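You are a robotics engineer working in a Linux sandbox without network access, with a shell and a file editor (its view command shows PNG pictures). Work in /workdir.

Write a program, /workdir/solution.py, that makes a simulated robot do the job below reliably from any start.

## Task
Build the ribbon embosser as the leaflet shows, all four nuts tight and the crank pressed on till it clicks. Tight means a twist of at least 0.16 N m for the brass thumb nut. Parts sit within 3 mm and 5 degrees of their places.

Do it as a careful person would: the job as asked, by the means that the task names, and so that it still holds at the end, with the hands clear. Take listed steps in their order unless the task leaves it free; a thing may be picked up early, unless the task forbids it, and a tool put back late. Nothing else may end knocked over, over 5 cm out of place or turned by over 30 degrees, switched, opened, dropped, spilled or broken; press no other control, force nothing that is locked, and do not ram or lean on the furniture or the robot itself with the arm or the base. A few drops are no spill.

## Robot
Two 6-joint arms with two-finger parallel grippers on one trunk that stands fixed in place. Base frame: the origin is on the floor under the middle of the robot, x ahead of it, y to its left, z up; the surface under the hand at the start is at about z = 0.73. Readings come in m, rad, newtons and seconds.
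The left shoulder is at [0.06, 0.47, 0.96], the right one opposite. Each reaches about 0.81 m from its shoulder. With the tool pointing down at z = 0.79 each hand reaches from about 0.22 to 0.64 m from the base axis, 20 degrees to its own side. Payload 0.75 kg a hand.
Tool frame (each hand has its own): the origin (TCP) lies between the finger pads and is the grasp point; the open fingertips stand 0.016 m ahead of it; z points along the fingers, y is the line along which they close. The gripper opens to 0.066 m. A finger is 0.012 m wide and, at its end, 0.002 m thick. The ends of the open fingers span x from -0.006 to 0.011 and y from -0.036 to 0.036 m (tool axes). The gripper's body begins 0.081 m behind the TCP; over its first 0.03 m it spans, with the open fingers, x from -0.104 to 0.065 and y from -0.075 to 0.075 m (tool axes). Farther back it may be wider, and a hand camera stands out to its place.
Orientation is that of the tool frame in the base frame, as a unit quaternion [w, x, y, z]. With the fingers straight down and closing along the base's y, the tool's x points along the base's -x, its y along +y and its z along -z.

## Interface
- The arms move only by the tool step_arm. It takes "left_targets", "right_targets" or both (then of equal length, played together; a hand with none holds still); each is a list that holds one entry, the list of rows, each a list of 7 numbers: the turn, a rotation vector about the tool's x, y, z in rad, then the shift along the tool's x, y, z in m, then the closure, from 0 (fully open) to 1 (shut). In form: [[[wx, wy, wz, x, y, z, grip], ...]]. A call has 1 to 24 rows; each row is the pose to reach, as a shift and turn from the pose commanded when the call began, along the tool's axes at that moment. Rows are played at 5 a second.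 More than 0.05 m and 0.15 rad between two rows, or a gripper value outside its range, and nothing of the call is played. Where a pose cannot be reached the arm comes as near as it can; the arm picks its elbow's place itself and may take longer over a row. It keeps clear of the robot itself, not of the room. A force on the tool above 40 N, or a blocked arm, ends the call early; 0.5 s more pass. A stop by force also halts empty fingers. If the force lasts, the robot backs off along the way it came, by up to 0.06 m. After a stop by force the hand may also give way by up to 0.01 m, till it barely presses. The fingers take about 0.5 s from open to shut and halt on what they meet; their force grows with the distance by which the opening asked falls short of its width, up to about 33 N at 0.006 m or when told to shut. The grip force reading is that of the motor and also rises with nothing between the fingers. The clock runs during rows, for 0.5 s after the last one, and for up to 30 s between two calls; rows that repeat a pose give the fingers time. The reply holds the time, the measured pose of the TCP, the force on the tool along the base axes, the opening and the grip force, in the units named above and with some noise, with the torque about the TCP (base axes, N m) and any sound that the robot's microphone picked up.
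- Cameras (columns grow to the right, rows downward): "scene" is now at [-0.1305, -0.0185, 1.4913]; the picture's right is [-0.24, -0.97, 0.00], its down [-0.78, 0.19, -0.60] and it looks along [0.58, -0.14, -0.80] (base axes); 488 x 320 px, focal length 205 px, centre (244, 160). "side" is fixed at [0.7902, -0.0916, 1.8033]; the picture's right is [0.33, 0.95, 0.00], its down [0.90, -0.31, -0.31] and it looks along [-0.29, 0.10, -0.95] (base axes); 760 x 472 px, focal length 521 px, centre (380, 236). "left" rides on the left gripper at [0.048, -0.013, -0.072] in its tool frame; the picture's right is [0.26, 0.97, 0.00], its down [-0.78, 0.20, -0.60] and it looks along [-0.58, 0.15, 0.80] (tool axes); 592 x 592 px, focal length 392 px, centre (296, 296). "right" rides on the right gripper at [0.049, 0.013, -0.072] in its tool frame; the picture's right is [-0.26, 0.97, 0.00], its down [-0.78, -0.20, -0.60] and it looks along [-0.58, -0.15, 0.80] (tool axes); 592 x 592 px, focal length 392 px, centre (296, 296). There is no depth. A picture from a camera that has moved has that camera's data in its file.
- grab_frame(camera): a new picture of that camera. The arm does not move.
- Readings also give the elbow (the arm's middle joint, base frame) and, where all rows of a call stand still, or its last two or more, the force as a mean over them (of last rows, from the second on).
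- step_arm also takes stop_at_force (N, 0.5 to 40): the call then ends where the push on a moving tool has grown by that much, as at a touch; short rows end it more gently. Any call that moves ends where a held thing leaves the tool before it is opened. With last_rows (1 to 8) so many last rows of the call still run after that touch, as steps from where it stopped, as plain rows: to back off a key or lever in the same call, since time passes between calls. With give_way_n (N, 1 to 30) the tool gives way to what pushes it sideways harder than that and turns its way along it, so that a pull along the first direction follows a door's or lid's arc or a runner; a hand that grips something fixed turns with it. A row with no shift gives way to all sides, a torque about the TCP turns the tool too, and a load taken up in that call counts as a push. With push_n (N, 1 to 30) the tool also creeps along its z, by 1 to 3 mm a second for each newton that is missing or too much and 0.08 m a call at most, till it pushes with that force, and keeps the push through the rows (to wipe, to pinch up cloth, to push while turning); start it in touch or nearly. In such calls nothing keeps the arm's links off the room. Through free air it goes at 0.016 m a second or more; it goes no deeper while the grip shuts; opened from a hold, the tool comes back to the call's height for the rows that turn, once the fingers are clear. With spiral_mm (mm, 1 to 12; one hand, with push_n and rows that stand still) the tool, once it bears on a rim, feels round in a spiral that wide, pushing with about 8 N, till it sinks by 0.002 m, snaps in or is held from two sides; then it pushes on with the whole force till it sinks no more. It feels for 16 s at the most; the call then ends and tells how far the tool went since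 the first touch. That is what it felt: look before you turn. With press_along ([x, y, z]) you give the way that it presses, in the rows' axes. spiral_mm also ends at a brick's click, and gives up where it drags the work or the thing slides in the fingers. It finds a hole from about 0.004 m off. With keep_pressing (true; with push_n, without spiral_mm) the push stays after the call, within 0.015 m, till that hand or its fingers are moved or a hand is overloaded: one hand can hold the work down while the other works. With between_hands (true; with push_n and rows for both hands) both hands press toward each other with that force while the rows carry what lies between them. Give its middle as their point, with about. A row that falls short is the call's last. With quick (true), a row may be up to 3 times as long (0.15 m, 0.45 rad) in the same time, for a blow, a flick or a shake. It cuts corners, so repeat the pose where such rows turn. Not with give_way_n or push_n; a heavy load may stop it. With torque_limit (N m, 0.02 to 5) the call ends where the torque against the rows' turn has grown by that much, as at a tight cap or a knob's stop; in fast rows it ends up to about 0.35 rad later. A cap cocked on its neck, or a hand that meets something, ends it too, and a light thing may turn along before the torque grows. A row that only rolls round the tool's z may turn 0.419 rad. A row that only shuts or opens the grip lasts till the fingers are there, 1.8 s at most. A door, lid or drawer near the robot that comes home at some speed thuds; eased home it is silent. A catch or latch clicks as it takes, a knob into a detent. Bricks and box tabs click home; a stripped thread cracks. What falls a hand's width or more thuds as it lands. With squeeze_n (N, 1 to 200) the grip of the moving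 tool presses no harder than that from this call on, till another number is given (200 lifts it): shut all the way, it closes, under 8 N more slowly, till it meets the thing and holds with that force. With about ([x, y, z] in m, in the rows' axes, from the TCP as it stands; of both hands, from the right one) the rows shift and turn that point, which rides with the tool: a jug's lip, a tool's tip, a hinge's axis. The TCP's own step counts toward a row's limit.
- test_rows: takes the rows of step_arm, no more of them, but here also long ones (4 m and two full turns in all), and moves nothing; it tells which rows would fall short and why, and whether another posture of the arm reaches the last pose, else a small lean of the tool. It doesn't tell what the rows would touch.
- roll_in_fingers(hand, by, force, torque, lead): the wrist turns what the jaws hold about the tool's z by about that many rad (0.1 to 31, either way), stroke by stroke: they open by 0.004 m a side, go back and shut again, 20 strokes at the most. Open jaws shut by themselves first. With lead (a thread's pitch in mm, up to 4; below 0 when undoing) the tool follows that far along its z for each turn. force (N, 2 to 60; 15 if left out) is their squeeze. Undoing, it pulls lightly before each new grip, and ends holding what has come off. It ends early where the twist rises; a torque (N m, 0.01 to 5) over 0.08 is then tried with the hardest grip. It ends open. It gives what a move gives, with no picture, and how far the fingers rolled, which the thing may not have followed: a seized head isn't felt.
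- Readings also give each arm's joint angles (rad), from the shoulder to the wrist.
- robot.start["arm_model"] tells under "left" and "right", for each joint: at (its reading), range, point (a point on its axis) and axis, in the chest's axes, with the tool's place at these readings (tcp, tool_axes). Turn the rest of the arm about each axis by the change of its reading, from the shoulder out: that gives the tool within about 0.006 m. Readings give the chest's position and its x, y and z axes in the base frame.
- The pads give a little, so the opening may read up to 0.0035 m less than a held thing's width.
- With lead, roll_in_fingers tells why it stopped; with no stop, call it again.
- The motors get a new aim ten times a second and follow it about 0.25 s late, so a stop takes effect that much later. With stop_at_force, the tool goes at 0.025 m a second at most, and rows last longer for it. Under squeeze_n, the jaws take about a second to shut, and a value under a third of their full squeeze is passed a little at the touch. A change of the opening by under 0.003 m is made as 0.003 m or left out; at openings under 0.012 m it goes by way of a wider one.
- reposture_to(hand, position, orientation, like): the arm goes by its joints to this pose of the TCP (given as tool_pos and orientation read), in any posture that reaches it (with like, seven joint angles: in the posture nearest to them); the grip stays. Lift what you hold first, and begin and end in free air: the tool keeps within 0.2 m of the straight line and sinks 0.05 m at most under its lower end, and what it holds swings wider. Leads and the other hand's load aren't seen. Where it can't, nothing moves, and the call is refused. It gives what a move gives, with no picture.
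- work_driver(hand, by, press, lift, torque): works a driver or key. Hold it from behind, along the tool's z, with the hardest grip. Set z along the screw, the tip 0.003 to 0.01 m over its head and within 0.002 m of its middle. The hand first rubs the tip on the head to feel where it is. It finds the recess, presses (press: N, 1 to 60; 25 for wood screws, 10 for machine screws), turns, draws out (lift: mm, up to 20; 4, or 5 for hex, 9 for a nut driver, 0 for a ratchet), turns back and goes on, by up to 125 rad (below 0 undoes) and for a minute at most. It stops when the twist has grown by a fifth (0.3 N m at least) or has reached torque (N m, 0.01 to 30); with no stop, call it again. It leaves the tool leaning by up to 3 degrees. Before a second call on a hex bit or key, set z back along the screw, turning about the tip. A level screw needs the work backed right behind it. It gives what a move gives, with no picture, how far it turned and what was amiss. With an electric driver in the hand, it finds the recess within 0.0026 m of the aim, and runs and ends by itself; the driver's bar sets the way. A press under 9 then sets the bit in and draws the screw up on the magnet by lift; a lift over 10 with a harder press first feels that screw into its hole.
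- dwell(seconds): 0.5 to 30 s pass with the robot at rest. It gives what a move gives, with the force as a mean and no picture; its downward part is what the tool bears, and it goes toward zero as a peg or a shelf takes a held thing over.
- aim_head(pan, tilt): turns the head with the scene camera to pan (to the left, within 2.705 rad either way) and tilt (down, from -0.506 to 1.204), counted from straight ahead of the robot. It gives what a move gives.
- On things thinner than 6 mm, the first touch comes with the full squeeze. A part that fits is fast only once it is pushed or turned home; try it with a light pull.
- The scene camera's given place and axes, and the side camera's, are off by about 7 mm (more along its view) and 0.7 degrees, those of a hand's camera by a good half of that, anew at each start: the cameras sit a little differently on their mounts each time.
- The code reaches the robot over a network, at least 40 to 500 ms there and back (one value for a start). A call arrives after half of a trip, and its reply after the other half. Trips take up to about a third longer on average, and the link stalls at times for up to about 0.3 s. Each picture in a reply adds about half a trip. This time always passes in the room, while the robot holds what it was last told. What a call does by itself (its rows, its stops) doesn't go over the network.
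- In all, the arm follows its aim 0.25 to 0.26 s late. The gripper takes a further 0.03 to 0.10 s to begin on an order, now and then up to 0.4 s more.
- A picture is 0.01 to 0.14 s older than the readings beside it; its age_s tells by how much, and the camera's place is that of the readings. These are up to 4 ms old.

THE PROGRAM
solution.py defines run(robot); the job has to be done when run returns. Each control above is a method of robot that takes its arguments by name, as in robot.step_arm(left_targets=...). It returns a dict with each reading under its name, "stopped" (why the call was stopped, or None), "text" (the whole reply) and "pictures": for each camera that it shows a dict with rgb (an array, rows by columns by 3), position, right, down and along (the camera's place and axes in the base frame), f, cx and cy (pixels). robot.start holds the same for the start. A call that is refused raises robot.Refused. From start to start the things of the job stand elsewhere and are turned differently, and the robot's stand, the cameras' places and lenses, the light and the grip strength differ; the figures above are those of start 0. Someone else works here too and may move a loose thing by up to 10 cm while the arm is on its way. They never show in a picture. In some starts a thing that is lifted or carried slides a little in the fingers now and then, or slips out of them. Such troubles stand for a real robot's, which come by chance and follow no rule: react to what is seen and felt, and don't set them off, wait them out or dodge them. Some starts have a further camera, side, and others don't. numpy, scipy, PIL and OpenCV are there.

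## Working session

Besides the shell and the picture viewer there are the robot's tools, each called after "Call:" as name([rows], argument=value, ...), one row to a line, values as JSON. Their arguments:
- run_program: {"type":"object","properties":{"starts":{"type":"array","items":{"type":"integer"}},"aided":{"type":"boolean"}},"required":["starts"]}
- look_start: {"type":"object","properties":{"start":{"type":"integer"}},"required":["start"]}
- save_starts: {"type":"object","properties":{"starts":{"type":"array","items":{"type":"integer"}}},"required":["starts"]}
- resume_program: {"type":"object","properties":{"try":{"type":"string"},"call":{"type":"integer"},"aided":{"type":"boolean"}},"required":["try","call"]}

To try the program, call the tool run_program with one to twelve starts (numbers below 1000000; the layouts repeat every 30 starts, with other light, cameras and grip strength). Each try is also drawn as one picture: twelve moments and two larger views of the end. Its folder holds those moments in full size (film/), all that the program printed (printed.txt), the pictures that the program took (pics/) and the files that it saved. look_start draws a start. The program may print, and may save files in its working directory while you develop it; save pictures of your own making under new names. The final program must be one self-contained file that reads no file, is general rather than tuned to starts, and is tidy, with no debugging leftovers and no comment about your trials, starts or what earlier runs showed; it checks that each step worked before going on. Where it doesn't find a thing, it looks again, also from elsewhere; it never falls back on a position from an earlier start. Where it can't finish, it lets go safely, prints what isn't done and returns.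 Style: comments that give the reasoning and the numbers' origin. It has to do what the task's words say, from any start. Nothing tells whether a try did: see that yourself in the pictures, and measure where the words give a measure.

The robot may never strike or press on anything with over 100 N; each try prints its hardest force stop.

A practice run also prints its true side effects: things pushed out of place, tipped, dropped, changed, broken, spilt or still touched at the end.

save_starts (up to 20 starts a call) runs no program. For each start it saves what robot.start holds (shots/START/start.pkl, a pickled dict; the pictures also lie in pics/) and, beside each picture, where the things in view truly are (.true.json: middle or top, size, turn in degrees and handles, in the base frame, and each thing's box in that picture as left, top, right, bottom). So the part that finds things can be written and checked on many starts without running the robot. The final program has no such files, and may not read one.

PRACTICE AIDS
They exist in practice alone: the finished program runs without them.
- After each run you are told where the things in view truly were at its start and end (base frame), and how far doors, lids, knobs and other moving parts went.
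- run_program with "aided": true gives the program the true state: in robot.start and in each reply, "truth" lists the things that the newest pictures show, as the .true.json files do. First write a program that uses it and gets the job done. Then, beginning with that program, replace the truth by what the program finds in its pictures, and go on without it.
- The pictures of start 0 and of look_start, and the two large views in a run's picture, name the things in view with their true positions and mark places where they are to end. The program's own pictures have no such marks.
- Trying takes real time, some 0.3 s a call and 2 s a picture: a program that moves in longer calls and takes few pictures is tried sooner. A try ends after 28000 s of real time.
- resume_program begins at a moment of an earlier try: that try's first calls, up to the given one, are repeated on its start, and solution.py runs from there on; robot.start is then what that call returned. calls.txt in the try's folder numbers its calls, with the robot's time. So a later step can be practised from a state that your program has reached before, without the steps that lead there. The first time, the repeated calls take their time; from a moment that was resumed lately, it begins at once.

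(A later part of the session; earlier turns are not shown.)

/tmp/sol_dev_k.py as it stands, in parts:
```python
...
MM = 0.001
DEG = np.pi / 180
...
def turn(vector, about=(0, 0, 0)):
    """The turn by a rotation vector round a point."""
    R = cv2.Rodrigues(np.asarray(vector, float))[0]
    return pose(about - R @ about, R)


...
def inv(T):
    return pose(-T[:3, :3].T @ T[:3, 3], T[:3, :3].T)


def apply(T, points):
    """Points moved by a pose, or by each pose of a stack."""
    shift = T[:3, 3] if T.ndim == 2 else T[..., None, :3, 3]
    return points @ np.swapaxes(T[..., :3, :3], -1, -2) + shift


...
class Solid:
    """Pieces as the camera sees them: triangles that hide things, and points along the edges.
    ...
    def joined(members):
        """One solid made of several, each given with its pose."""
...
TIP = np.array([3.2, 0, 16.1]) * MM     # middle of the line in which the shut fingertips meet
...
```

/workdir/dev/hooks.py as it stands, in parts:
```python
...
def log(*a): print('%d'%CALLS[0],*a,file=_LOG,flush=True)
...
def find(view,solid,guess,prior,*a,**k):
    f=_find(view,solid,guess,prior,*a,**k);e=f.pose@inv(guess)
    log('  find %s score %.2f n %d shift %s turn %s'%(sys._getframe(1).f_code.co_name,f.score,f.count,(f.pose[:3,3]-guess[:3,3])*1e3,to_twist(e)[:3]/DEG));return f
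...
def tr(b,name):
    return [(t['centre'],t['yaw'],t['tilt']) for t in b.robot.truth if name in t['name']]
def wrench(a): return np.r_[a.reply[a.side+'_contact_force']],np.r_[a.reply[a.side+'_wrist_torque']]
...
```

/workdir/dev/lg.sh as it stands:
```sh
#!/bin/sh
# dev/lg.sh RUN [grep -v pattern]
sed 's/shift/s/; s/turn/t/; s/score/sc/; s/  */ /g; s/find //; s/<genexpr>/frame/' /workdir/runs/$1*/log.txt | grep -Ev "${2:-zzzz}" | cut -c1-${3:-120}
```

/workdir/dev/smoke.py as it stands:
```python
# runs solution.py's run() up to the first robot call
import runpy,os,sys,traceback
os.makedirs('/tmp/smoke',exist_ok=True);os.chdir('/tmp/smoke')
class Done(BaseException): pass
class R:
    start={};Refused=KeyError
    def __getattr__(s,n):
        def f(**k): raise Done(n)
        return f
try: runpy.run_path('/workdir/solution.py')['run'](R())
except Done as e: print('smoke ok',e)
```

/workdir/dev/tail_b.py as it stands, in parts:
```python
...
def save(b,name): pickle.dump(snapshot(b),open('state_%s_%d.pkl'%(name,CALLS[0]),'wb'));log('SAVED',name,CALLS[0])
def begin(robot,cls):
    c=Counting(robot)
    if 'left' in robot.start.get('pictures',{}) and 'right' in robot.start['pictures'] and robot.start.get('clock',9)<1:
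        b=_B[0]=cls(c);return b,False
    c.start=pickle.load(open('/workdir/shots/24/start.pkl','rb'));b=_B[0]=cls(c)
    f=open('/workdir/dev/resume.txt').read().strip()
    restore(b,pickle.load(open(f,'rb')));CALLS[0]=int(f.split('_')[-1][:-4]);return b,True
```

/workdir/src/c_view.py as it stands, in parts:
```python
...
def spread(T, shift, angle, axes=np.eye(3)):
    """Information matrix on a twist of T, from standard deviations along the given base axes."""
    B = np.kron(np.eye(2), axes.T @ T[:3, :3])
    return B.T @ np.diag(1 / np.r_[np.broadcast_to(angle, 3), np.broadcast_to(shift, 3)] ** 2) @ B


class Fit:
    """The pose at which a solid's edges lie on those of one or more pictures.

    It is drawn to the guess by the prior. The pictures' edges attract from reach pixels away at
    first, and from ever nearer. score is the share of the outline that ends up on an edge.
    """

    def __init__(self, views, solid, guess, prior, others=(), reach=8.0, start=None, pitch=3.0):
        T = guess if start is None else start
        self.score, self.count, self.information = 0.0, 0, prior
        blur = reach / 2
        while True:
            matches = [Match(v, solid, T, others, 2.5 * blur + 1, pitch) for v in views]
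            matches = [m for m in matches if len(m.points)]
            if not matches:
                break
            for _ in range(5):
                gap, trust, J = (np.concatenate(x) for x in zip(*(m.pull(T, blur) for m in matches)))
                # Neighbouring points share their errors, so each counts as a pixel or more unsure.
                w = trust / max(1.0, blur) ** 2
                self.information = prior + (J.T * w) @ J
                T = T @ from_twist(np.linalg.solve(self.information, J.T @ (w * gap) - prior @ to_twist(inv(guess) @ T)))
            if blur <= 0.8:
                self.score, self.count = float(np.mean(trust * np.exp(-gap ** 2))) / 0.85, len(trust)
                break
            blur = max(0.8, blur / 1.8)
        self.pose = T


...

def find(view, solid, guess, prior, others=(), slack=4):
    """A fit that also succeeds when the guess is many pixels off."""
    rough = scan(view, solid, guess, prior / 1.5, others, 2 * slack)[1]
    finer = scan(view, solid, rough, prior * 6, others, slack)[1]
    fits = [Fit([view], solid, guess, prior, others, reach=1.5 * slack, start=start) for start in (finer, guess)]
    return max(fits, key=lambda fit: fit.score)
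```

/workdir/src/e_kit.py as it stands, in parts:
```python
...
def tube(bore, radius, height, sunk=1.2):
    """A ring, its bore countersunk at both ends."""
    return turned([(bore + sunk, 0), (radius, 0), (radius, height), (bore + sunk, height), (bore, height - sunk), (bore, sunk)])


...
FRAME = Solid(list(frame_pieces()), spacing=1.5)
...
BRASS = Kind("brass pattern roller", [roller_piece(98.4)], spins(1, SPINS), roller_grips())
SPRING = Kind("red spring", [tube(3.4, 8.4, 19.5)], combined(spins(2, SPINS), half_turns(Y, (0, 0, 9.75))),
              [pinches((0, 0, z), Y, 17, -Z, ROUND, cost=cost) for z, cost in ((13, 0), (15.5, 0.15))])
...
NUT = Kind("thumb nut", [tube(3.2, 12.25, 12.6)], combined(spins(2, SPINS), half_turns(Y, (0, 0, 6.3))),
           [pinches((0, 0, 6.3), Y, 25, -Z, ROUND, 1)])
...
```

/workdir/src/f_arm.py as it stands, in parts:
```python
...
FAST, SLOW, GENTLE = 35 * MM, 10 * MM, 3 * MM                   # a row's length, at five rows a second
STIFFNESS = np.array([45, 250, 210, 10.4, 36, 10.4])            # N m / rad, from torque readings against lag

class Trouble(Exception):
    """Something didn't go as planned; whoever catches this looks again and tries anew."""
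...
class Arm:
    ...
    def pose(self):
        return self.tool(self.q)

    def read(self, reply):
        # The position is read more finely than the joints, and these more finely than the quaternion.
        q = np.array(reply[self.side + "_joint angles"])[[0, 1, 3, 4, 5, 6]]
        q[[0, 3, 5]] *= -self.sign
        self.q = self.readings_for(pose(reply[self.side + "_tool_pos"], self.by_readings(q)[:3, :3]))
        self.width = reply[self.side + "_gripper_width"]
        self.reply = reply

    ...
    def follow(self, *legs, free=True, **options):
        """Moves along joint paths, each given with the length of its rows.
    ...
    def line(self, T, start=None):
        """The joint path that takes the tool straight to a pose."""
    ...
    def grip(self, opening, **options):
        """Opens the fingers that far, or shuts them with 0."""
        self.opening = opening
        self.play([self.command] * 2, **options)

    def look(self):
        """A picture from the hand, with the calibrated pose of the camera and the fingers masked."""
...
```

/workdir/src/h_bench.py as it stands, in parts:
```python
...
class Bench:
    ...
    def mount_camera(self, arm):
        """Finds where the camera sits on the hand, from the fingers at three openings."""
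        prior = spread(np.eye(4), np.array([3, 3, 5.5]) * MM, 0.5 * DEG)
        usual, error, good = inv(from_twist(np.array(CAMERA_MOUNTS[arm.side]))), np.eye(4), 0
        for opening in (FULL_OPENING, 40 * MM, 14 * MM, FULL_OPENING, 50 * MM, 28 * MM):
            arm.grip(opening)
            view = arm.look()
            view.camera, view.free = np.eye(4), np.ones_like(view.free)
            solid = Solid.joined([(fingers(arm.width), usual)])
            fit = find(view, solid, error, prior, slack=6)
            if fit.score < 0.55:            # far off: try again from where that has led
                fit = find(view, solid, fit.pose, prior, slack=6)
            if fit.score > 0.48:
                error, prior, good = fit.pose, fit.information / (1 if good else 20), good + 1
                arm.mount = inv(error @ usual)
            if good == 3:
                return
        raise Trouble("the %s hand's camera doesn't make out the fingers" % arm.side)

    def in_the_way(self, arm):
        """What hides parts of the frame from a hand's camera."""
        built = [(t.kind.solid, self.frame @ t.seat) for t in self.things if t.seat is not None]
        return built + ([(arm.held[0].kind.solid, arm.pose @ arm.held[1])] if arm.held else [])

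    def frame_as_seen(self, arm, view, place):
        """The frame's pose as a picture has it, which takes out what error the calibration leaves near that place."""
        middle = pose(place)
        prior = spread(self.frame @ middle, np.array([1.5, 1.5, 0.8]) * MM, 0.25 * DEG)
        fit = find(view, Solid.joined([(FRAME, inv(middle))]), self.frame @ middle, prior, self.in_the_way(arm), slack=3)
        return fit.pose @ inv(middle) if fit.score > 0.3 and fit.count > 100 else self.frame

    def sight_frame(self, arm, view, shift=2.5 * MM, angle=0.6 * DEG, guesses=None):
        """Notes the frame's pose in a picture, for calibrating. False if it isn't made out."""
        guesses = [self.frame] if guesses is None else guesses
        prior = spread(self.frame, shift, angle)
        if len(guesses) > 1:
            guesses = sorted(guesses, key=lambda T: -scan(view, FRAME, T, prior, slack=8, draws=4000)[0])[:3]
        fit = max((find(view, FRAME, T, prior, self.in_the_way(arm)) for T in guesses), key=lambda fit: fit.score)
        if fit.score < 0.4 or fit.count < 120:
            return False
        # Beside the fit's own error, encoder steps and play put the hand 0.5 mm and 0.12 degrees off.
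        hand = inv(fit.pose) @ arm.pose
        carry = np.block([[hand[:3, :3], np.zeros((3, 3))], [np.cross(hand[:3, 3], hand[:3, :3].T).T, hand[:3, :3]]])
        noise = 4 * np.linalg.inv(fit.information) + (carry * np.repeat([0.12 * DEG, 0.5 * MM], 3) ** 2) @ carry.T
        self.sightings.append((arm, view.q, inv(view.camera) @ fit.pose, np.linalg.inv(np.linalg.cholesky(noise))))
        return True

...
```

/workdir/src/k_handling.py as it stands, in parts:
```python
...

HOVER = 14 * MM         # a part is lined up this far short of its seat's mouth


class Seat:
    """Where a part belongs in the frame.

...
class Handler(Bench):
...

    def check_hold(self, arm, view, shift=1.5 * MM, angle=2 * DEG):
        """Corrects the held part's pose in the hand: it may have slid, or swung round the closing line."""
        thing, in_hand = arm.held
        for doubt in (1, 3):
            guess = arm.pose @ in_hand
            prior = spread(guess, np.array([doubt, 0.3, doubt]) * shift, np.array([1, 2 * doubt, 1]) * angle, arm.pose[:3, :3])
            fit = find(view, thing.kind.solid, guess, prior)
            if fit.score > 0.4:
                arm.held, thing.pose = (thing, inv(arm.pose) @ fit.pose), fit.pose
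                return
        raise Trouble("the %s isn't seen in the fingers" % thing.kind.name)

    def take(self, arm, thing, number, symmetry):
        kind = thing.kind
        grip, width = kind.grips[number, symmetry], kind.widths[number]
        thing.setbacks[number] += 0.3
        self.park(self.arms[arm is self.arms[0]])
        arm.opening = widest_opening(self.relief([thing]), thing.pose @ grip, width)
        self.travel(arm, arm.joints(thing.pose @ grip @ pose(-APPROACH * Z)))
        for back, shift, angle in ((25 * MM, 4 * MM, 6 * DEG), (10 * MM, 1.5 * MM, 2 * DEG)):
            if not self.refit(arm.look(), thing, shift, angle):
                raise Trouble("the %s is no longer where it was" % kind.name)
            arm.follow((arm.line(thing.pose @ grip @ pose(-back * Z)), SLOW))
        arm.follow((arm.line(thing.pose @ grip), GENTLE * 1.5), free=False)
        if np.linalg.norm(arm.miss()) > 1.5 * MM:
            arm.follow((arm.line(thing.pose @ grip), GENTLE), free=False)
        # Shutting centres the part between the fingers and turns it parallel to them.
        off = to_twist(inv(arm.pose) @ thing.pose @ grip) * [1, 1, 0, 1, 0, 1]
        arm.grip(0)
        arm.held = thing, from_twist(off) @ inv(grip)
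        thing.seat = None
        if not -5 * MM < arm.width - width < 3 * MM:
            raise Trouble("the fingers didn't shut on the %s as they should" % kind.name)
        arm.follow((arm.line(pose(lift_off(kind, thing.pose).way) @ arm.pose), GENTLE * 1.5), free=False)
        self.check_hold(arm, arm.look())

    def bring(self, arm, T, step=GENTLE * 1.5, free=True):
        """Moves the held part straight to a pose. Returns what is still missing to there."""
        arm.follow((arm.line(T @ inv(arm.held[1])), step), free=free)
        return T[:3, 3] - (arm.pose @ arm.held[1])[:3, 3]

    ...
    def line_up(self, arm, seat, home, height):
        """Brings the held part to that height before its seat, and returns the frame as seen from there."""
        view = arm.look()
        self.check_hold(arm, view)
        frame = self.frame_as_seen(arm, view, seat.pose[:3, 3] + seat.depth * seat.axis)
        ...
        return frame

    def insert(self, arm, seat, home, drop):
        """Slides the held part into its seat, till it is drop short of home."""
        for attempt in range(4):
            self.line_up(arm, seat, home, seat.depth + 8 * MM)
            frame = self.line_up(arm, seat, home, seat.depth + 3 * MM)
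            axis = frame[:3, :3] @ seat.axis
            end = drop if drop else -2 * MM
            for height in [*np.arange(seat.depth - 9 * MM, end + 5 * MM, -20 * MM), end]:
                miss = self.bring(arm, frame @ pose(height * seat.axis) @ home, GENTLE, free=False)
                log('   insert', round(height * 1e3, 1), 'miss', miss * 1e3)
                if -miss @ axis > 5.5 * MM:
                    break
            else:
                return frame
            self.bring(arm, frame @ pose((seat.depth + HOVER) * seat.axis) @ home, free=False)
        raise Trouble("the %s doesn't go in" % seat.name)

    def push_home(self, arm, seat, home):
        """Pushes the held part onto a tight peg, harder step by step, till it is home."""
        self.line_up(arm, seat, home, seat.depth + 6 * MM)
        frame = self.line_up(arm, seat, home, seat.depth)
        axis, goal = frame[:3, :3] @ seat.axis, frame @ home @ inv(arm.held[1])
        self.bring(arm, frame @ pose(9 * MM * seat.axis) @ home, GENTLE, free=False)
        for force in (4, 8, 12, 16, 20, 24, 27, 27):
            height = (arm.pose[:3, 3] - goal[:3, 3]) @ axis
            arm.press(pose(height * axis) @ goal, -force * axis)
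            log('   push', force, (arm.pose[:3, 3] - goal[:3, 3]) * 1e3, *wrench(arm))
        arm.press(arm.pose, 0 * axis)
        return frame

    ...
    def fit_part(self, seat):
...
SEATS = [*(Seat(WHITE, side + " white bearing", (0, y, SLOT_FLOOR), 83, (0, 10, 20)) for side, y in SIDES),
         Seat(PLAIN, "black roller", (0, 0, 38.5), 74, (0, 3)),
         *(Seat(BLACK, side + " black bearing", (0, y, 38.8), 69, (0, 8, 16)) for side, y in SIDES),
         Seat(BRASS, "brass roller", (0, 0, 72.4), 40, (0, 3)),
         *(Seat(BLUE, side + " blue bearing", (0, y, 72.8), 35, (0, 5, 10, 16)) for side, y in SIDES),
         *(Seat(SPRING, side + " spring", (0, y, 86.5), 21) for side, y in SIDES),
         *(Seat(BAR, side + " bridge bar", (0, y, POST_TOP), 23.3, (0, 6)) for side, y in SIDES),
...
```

View /tmp/a.png

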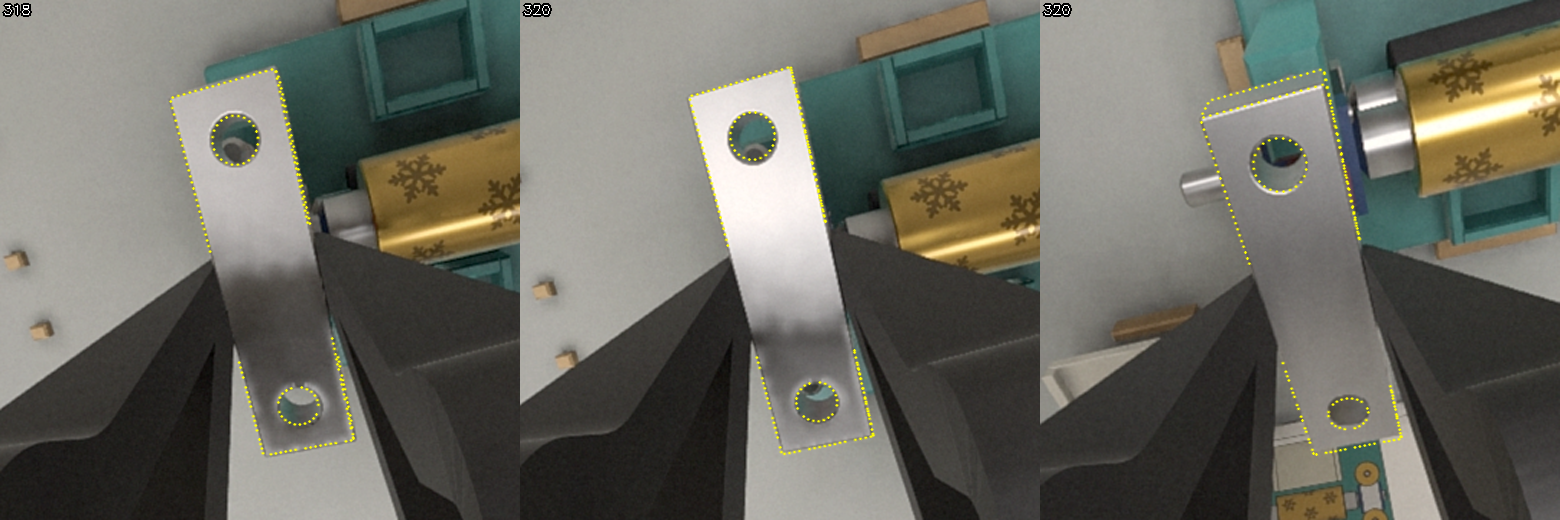

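```bash
cd /workdir; python3 - <<'E'
p='/workdir/src/c_view.py';s=open(p).read()
s=s.replace('''    first, and from ever nearer. score is the share of the outline that ends up on an edge.
    """

    def __init__(self, views, solid, guess, prior, others=(), reach=8.0, start=None, pitch=3.0):''','''    first, and from ever nearer. score is the share of the outline that ends up on an edge.
    Neighbouring points share their errors, so all together count as no more than worth points
    that are each a pixel unsure.
    """

    def __init__(self, views, solid, guess, prior, others=(), reach=8.0, start=None, pitch=3.0, worth=25):''')
s=s.replace('''                # Neighbouring points share their errors, so each counts as a pixel or more unsure.
                w = trust / max(1.0, blur) ** 2
''','''                w = trust / max(1.0, blur / 2) ** 2 / (1 + len(trust) / worth)
''')
s=s.replace("def find(view, solid, guess, prior, others=(), slack=4):","def find(view, solid, guess, prior, others=(), slack=4, worth=25):")
s=s.replace("reach=1.5 * slack, start=start) for","reach=1.5 * slack, start=start, worth=worth) for")
open(p,'w').write(s)
p='/workdir/src/h_bench.py';s=open(p).read()
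s=s.replace("prior, slack=6)","prior, slack=6, worth=2000)")
s=s.replace("find(view, FRAME, T, prior, self.in_the_way(arm))","find(view, FRAME, T, prior, self.in_the_way(arm), worth=200)").replace("noise = 4 * np.linalg.inv","noise = np.linalg.inv")
s=s.replace("np.array([1.5, 1.5, 0.8]) * MM, 0.25 * DEG)","np.array([1.5, 1.5, 0.6]) * MM, 0.1 * DEG)")
open(p,'w').write(s)
p='/workdir/src/k_handling.py';s=open(p).read()
a=s.index("    def check_hold(");b=s.index("    def take(")
s=s[:a]+'''    def check_hold(self, arm, view):
        """Corrects the held part's pose in the hand.

        It may have slid, or swung round the closing line; a swing is hard to see from some sides,
        so it is believed only if it fits clearly better.
        """
        thing, in_hand = arm.held
        solid, tips = Solid.joined([(thing.kind.solid, pose(-TIP) @ in_hand)]), arm.pose @ pose(TIP)
        fits = [find(view, solid, tips, spread(np.eye(4), np.array(shift) * MM, np.array(angle) * DEG))
                for shift, angle in (((1.5, 0.4, 1.5), 0.4), ((3, 0.6, 3), (2, 8, 1.5)))]
        fit = fits[fits[1].score > 1.15 * fits[0].score]
        if fit.score < 0.4:
            raise Trouble("the %s isn't seen in the fingers" % thing.kind.name)
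        thing.pose = fit.pose @ pose(-TIP) @ in_hand
        arm.held = thing, inv(arm.pose) @ thing.pose

'''+s[b:]
a=s.index("    def insert(");b=s.index("    def push_home(")
s=s[:a]+'''    def enter(self, arm, seat, home, end):
        """Gets the held part into the mouth of its seat. Returns the frame as seen from there.

        A part that lands on the rim stops the soft arm short, and is tried again a little aside.
        """
        across = np.array([X, np.cross(seat.axis, X)])
        deep = max(seat.depth - 8 * MM, end)
        for attempt, aside in enumerate(POKES):
            if attempt % 4 == 0:
                self.line_up(arm, seat, home, seat.depth + 8 * MM)
                frame = self.line_up(arm, seat, home, seat.depth + 4 * MM)
            axis, start = frame[:3, :3] @ seat.axis, frame @ pose(aside @ across)
            self.bring(arm, start @ pose((seat.depth + 2 * MM) * seat.axis) @ home, GENTLE, free=False)
            miss = self.bring(arm, start @ pose(deep * seat.axis) @ home, GENTLE, free=False)
            log('   poke', aside * 1e3, 'miss', miss * 1e3)
            if deep - miss @ axis < seat.depth - 3.5 * MM:
                return frame
            self.bring(arm, start @ pose((seat.depth + (HOVER if attempt % 4 == 3 else 7 * MM)) * seat.axis) @ home, free=False)
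        raise Trouble("the %s doesn't go in" % seat.name)

    def insert(self, arm, seat, home, drop):
        """Slides the held part into its seat, till it is drop short of home."""
        end = drop if drop else -2 * MM
        frame = self.enter(arm, seat, home, end)
        for height in [*np.arange(seat.depth - 28 * MM, end + 5 * MM, -20 * MM), end]:
            miss = self.bring(arm, frame @ pose(height * seat.axis) @ home, GENTLE, free=False)
            log('   insert', round(height * 1e3, 1), 'miss', miss * 1e3)

'''+s[b:]
s=s.replace('''        for force in (4, 8, 12, 16, 20, 24, 27, 27):
            height = (arm.pose[:3, 3] - goal[:3, 3]) @ axis
''','''        for force in (4, 8, 11, 14, 17, 20, 23, 26):
            height = (arm.pose[:3, 3] - goal[:3, 3]) @ axis
            if height < -0.7 * MM:
                break
''')
s=s.replace("(0, y, 86.5), 21)","(0, y, 87), 21)")
s=s.replace('''seat's mouth

''','''seat's mouth
POKES = np.array([(0, 0), (0, 0), (1, 0), (-1, 0), (0, 0), (0, 1), (0, -1), (1, 1), (-1, -1), (1, -1), (-1, 1),
                  (2, 0), (-2, 0), (0, 2), (0, -2), (0, 0)]) * 1.2 * MM

''',1)
open(p,'w').write(s)
p='/workdir/src/f_arm.py';s=open(p).read()
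s=s.replace("[45, 250, 210, 10.4, 36, 10.4]","[65, 240, 240, 50, 50, 12.0]")
open(p,'w').write(s)
p='/workdir/src/e_kit.py';s=open(p).read()
s=s.replace("tube(3.4, 8.4, 19.5)","tube(3.4, 8.4, 19.8)").replace("(0, 0, 9.75)","(0, 0, 9.9)")
open(p,'w').write(s)
E
cat > dev/tail_x.py <<'E'
def run(robot):
    b,resumed=begin(robot,Handler)
    for seat in SEATS[10:12]: b.fit_part(seat)
    save(b,'s12')
    seat=SEATS[15];a,home=b.fit_part(seat);save(b,'nut')
    b.line_up(a,seat,home,seat.depth+8*MM);f=b.line_up(a,seat,home,seat.depth+4*MM)
    def show(t):
        P=inv(f)@a.pose@a.held[1]
        log(t,apply(P,NUT.middle)*1e3,'w %.1f'%(a.width*1e3),*wrench(a))
    for z in (14,12,10,8,6):
        b.bring(a,f@pose(z*MM*Z)@home,GENTLE,free=False);show(z)
    a.look();log(tr(b,'nut'));save(b,'nuton')
    c=apply(f,seat.pose[:3,3]);T0=f@pose(8*MM*Z)@home@inv(a.held[1]);log('q',a.q)
    for ang in (-15,-30,-45,-60,-75,-90):
        a.follow((a.line(turn(ang*DEG*Z,c)@T0),SLOW),free=False);show(ang)
    a.look();log(tr(b,'nut'))
    a.grip(0.033);a.look();log(tr(b,'nut'))
    a.follow((a.line(pose(0.03*Z)@a.pose),SLOW));a.look();log(tr(b,'nut'))
E
echo /workdir/runs/020_start24/state_s10_304.pkl > dev/resume.txt; dev/build.sh dev/hooks.py dev/tail_b.py dev/tail_x.py; python3 dev/smoke.py
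```

```text
built 1554 lines
smoke ok step_arm
```

Call:
resume_program(try="020_start24", call=304, aided=true)

```text
start 24: the program ran to its end; ended at 790 s after 77 calls; force stops 0; side effects: none; picture: runs/021_start24/film.png
truly, at the start (base frame, m): white lower bearing middle [0.294, 0.126, 0.746], turned -74.0 degrees; black middle bearing middle [0.361, -0.049, 0.756], turned 104.0 degrees; blue upper bearing middle [0.346, 0.025, 0.752], turned -138.0 degrees; red buffer spring middle [0.407, 0.151, 0.749], turned 23.0 degrees; bridge bar middle [0.312, -0.095, 0.744], turned -90.0 degrees; feed table middle [0.547, -0.205, 0.764], turned -90.0 degrees; white lower bearing middle [0.395, 0.269, 0.746], turned -162.0 degrees; black middle bearing middle [0.367, 0.19, 0.756], turned -18.0 degrees; blue upper bearing middle [0.303, 0.17, 0.752], turned -4.0 degrees; red buffer spring middle [0.274, -0.263, 0.749], turned -119.0 degrees; bridge bar middle [0.403, -0.184, 0.744], turned 157.0 degrees; feed table middle [0.591, -0.332, 0.764], turned -122.0 degrees; black plain roller middle [0.451, 0.162, 0.756], turned 0.0 degrees; brass pattern roller middle [0.536, 0.151, 0.756], turned 0.0 degrees; brass thumb nut middle [0.273, -0.189, 0.745], turned -67.0 degrees; brass thumb nut middle [0.361, -0.357, 0.745], turned 115.0 degrees
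truly, at the end (base frame, m): white lower bearing middle [0.457, -0.112, 0.772], turned 90.0 degrees; black middle bearing middle [0.457, -0.113, 0.796], turned 90.0 degrees; blue upper bearing middle [0.457, 0.011, 0.826], turned -90.0 degrees; red buffer spring middle [0.456, 0.012, 0.837], turned 180.0 degrees; bridge bar middle [0.456, -0.112, 0.853], turned 90.0 degrees; feed table middle [0.547, -0.205, 0.764], turned -90.0 degrees; black middle bearing middle [0.457, 0.012, 0.796], turned 90.0 degrees; blue upper bearing middle [0.456, -0.113, 0.826], turned -90.0 degrees; red buffer spring middle [0.456, -0.113, 0.837], turned -88.0 degrees; bridge bar middle [0.457, 0.012, 0.853], turned 91.0 degrees; feed table middle [0.591, -0.332, 0.764], turned -122.0 degrees; black plain roller middle [0.456, -0.05, 0.778], turned 0.0 degrees; brass pattern roller middle [0.457, -0.063, 0.812], turned 0.0 degrees; brass thumb nut middle [0.432, -0.112, 0.871], turned 127.0 degrees; brass thumb nut middle [0.361, -0.357, 0.745], turned 115.0 degrees; brass thumb nut middle [0.254, -0.031, 0.745], turned -103.0 degrees
```

```bash
cd /workdir; dev/lg.sh 021 "refit|is_home" 160
```

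```text
304 PLAN left bridge bar 0.59 right 3 goal
312 grip width 17.0 force 30.9 miss [-0.2 0.04 -0.72] lean 20
314 check_hold sc 0.64 n 224 s [-0.67 -0.44 -0.19] t [ 0.03 0.19 -0.09]
314 check_hold sc 0.71 n 222 s [-0.71 -0.41 -0.19] t [-0.19 1.25 -0.08]
318 check_hold sc 0.61 n 219 s [-0.11 -0.08 0.84] t [0.16 0.07 0.11]
318 check_hold sc 0.77 n 214 s [ 0.21 -0.24 0.46] t [0.84 4.34 0.7 ]
318 frame_as_seen sc 0.43 n 645 s [-0.18 0.8 0.11] t [ 0. -0. -0.]
320 check_hold sc 0.74 n 221 s [-0.11 0.2 -0.16] t [ 0.05 -0.01 -0.28]
320 check_hold sc 0.73 n 173 s [-0.16 0.1 -0.09] t [-0.68 -0.74 -0.37]
320 frame_as_seen sc 0.38 n 504 s [-0.11 0.46 0.11] t [ 0. -0.01 -0. ]
323 poke [0. 0.] miss [ 1.32 -1.18 -0.76]
324 insert -2.0 miss [ 0.61 -1.1 -4.05]
327 frame_as_seen sc 0.30 n 978 s [-0.36 0.08 0.05] t [ 0.01 -0.01 0.01]
327 home? 0.9143010076559337 [0.34 0.12 0.81] [-0.62 -0.51 -0.27]
327 PLAN right bridge bar 0.0 right 0 goal
335 grip width 17.0 force 30.8 miss [-0.07 0.65 0.39] lean 0
337 check_hold sc 0.71 n 224 s [-0.72 -0.03 0.76] t [ 0.06 0.01 -0.15]
337 check_hold sc 0.69 n 226 s [-0.73 -0.05 1.3 ] t [ 0.66 -1.4 -0.31]
340 check_hold sc 0.59 n 225 s [-0.01 -0.18 0.2 ] t [-0.03 0.06 0.37]
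340 check_hold sc 0.62 n 224 s [-0. -0.22 0.19] t [-0.45 0.1 0.48]
340 frame_as_seen sc 0.43 n 504 s [-0.46 0.19 0.15] t [ 0.02 -0.01 -0.02]
342 check_hold sc 0.61 n 224 s [0. 0.02 0.01] t [0. 0.05 0.05]
342 check_hold sc 0.63 n 224 s [-0.08 0.08 0.22] t [ 0.13 0.36 -0.01]
342 frame_as_seen sc 0.42 n 493 s [-0.75 0.03 0.24] t [ 0.02 -0.01 -0.01]
345 poke [0. 0.] miss [-0.06 -0.33 -0.6 ]
346 insert -2.0 miss [-0.26 -0.83 -2.91]
349 frame_as_seen sc 0.33 n 777 s [ 0.2 0.57 -0.12] t [-0.03 0. 0. ]
349 home? 0.7415794567768165 [0.66 4.18 0.3 ] [-0.74 0.27 -0.37]
349 SAVED s12 349
349 PLAN near right nut 0.0 right 0 goal
357 grip width 22.4 force 31.2 miss [0.26 1.74 0.23] lean 0
359 check_hold sc 0.38 n 123 s [-0.24 0.67 -0.04] t [0.07 0.07 0.01]
359 check_hold sc 0.44 n 125 s [-0.62 1. -0.74] t [0.96 1.28 0.19]
360 SAVED nut 360
361 check_hold sc 0.42 n 125 s [-0.03 -0.13 0.12] t [ 0.02 -0.03 0.01]
361 check_hold sc 0.42 n 125 s [-0.03 -0.21 0.26] t [-0.16 -0.35 0.17]
361 frame_as_seen sc 0.50 n 872 s [-0.84 -0.05 0.25] t [0.01 0.01 0. ]
363 check_hold sc 0.44 n 125 s [-0.1 -0.22 0.62] t [ 0.01 -0.03 0.01]
363 check_hold sc 0.45 n 125 s [-0.11 -0.27 0.74] t [-0.09 -0.46 0.15]
363 frame_as_seen sc 0.52 n 900 s [-0.95 -0.15 0.26] t [0.02 0.01 0. ]
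365 14 [-24.08 -61.42 139.75] w 22.4 [1. 2.7 3.4] [-0.28 0.11 0. ]
366 12 [-24.4 -61.6 137.34] w 22.4 [2. 1.4 3.8] [-0.27 0.16 -0.02]
367 10 [-24.52 -61.52 136.25] w 22.4 [-1. -0.5 5.1] [-0.23 0.18 -0.04]
368 8 [-24.42 -61.42 136.25] w 22.4 [ 1.7 1.4 11.2] [-0.3 0.22 -0.04]
369 6 [-23.07 -60.75 132.63] w 22.4 [2.4 1.3 4.7] [-0.16 0.12 0.01]
370 [([0.432, -0.112, 0.874], -144.0, 1), ([0.361, -0.357, 0.745], 115.0, 0), ([0.254, -0.031, 0.745], -103.0, 0)]
370 SAVED nuton 370
370 q [ 0.77 0.67 1.14 -0. 1.35 -0.28]
371 -15 [-22.91 -61.24 132.33] w 22.4 [-5.7 -6.5 -1.1] [ 0.24 -0.25 0.03]
372 -30 [-22.97 -61.39 132.33] w 22.4 [-4.1 -5.1 0.6] [-0.08 -0.1 0.04]
373 -45 [-22.69 -62.11 130.42] w 22.4 [16.3 14.4 -5. ] [-0.2 -0.12 0.07]
374 -60 [-22.98 -62.47 130.2 ] w 22.4 [17.9 16.2 -5.4] [-0.31 0.08 0.08]
375 -75 [-23.19 -62.96 130.29] w 22.4 [ 2.9 2.3 -14.1] [ 0.15 -0.44 0.02]
376 -90 [-23.35 -63.1 130.29] w 22.4 [12.1 11. -6.4] [ 0.03 -0.3 0.06]
377 [([0.432, -0.112, 0.871], 127.0, 0), ([0.361, -0.357, 0.745], 115.0, 0), ([0.254, -0.031, 0.745], -103.0, 0)]
379 [([0.432, -0.112, 0.871], 127.0, 0), ([0.361, -0.357, 0.745], 115.0, 0), ([0.254, -0.031, 0.745], -103.0, 0)]
381 [([0.432, -0.112, 0.871], 127.0, 0), ([0.361, -0.357, 0.745], 115.0, 0), ([0.254, -0.031, 0.745], -103.0, 0)]
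```

```bash
cd /workdir; ls; wc -l src/*.py dev/*
```

```text
__pycache__
dev
pics
runs
shots
solution.py
src
start0
    83 src/a_base.py
   146 src/b_solid.py
   198 src/c_view.py
    59 src/d_hand.py
   168 src/e_kit.py
   186 src/f_arm.py
    60 src/g_room.py
   215 src/h_bench.py
   138 src/i_plan.py
   207 src/k_handling.py
    17 dev/b3.pkl
     3 dev/build.sh
    88 dev/h1.pkl
    21 dev/hand.py
    57 dev/hooks.py
     3 dev/lg.sh
    66 dev/lib0.py
    12 dev/mont.py
    12 dev/plot.py
     1 dev/resume.txt
   119 dev/shapes.py
    11 dev/smoke.py
    21 dev/stiff.py
    21 dev/t_far.py
    47 dev/t_plan.py
    23 dev/t_plan2.py
    24 dev/tail_a.py
    19 dev/tail_b.py
    13 dev/tail_c.py
    18 dev/tail_x.py
    61 dev/util.py
    11 dev/v1.py
     9 dev/v2.py
     7 dev/v3.py
  2144 total
```

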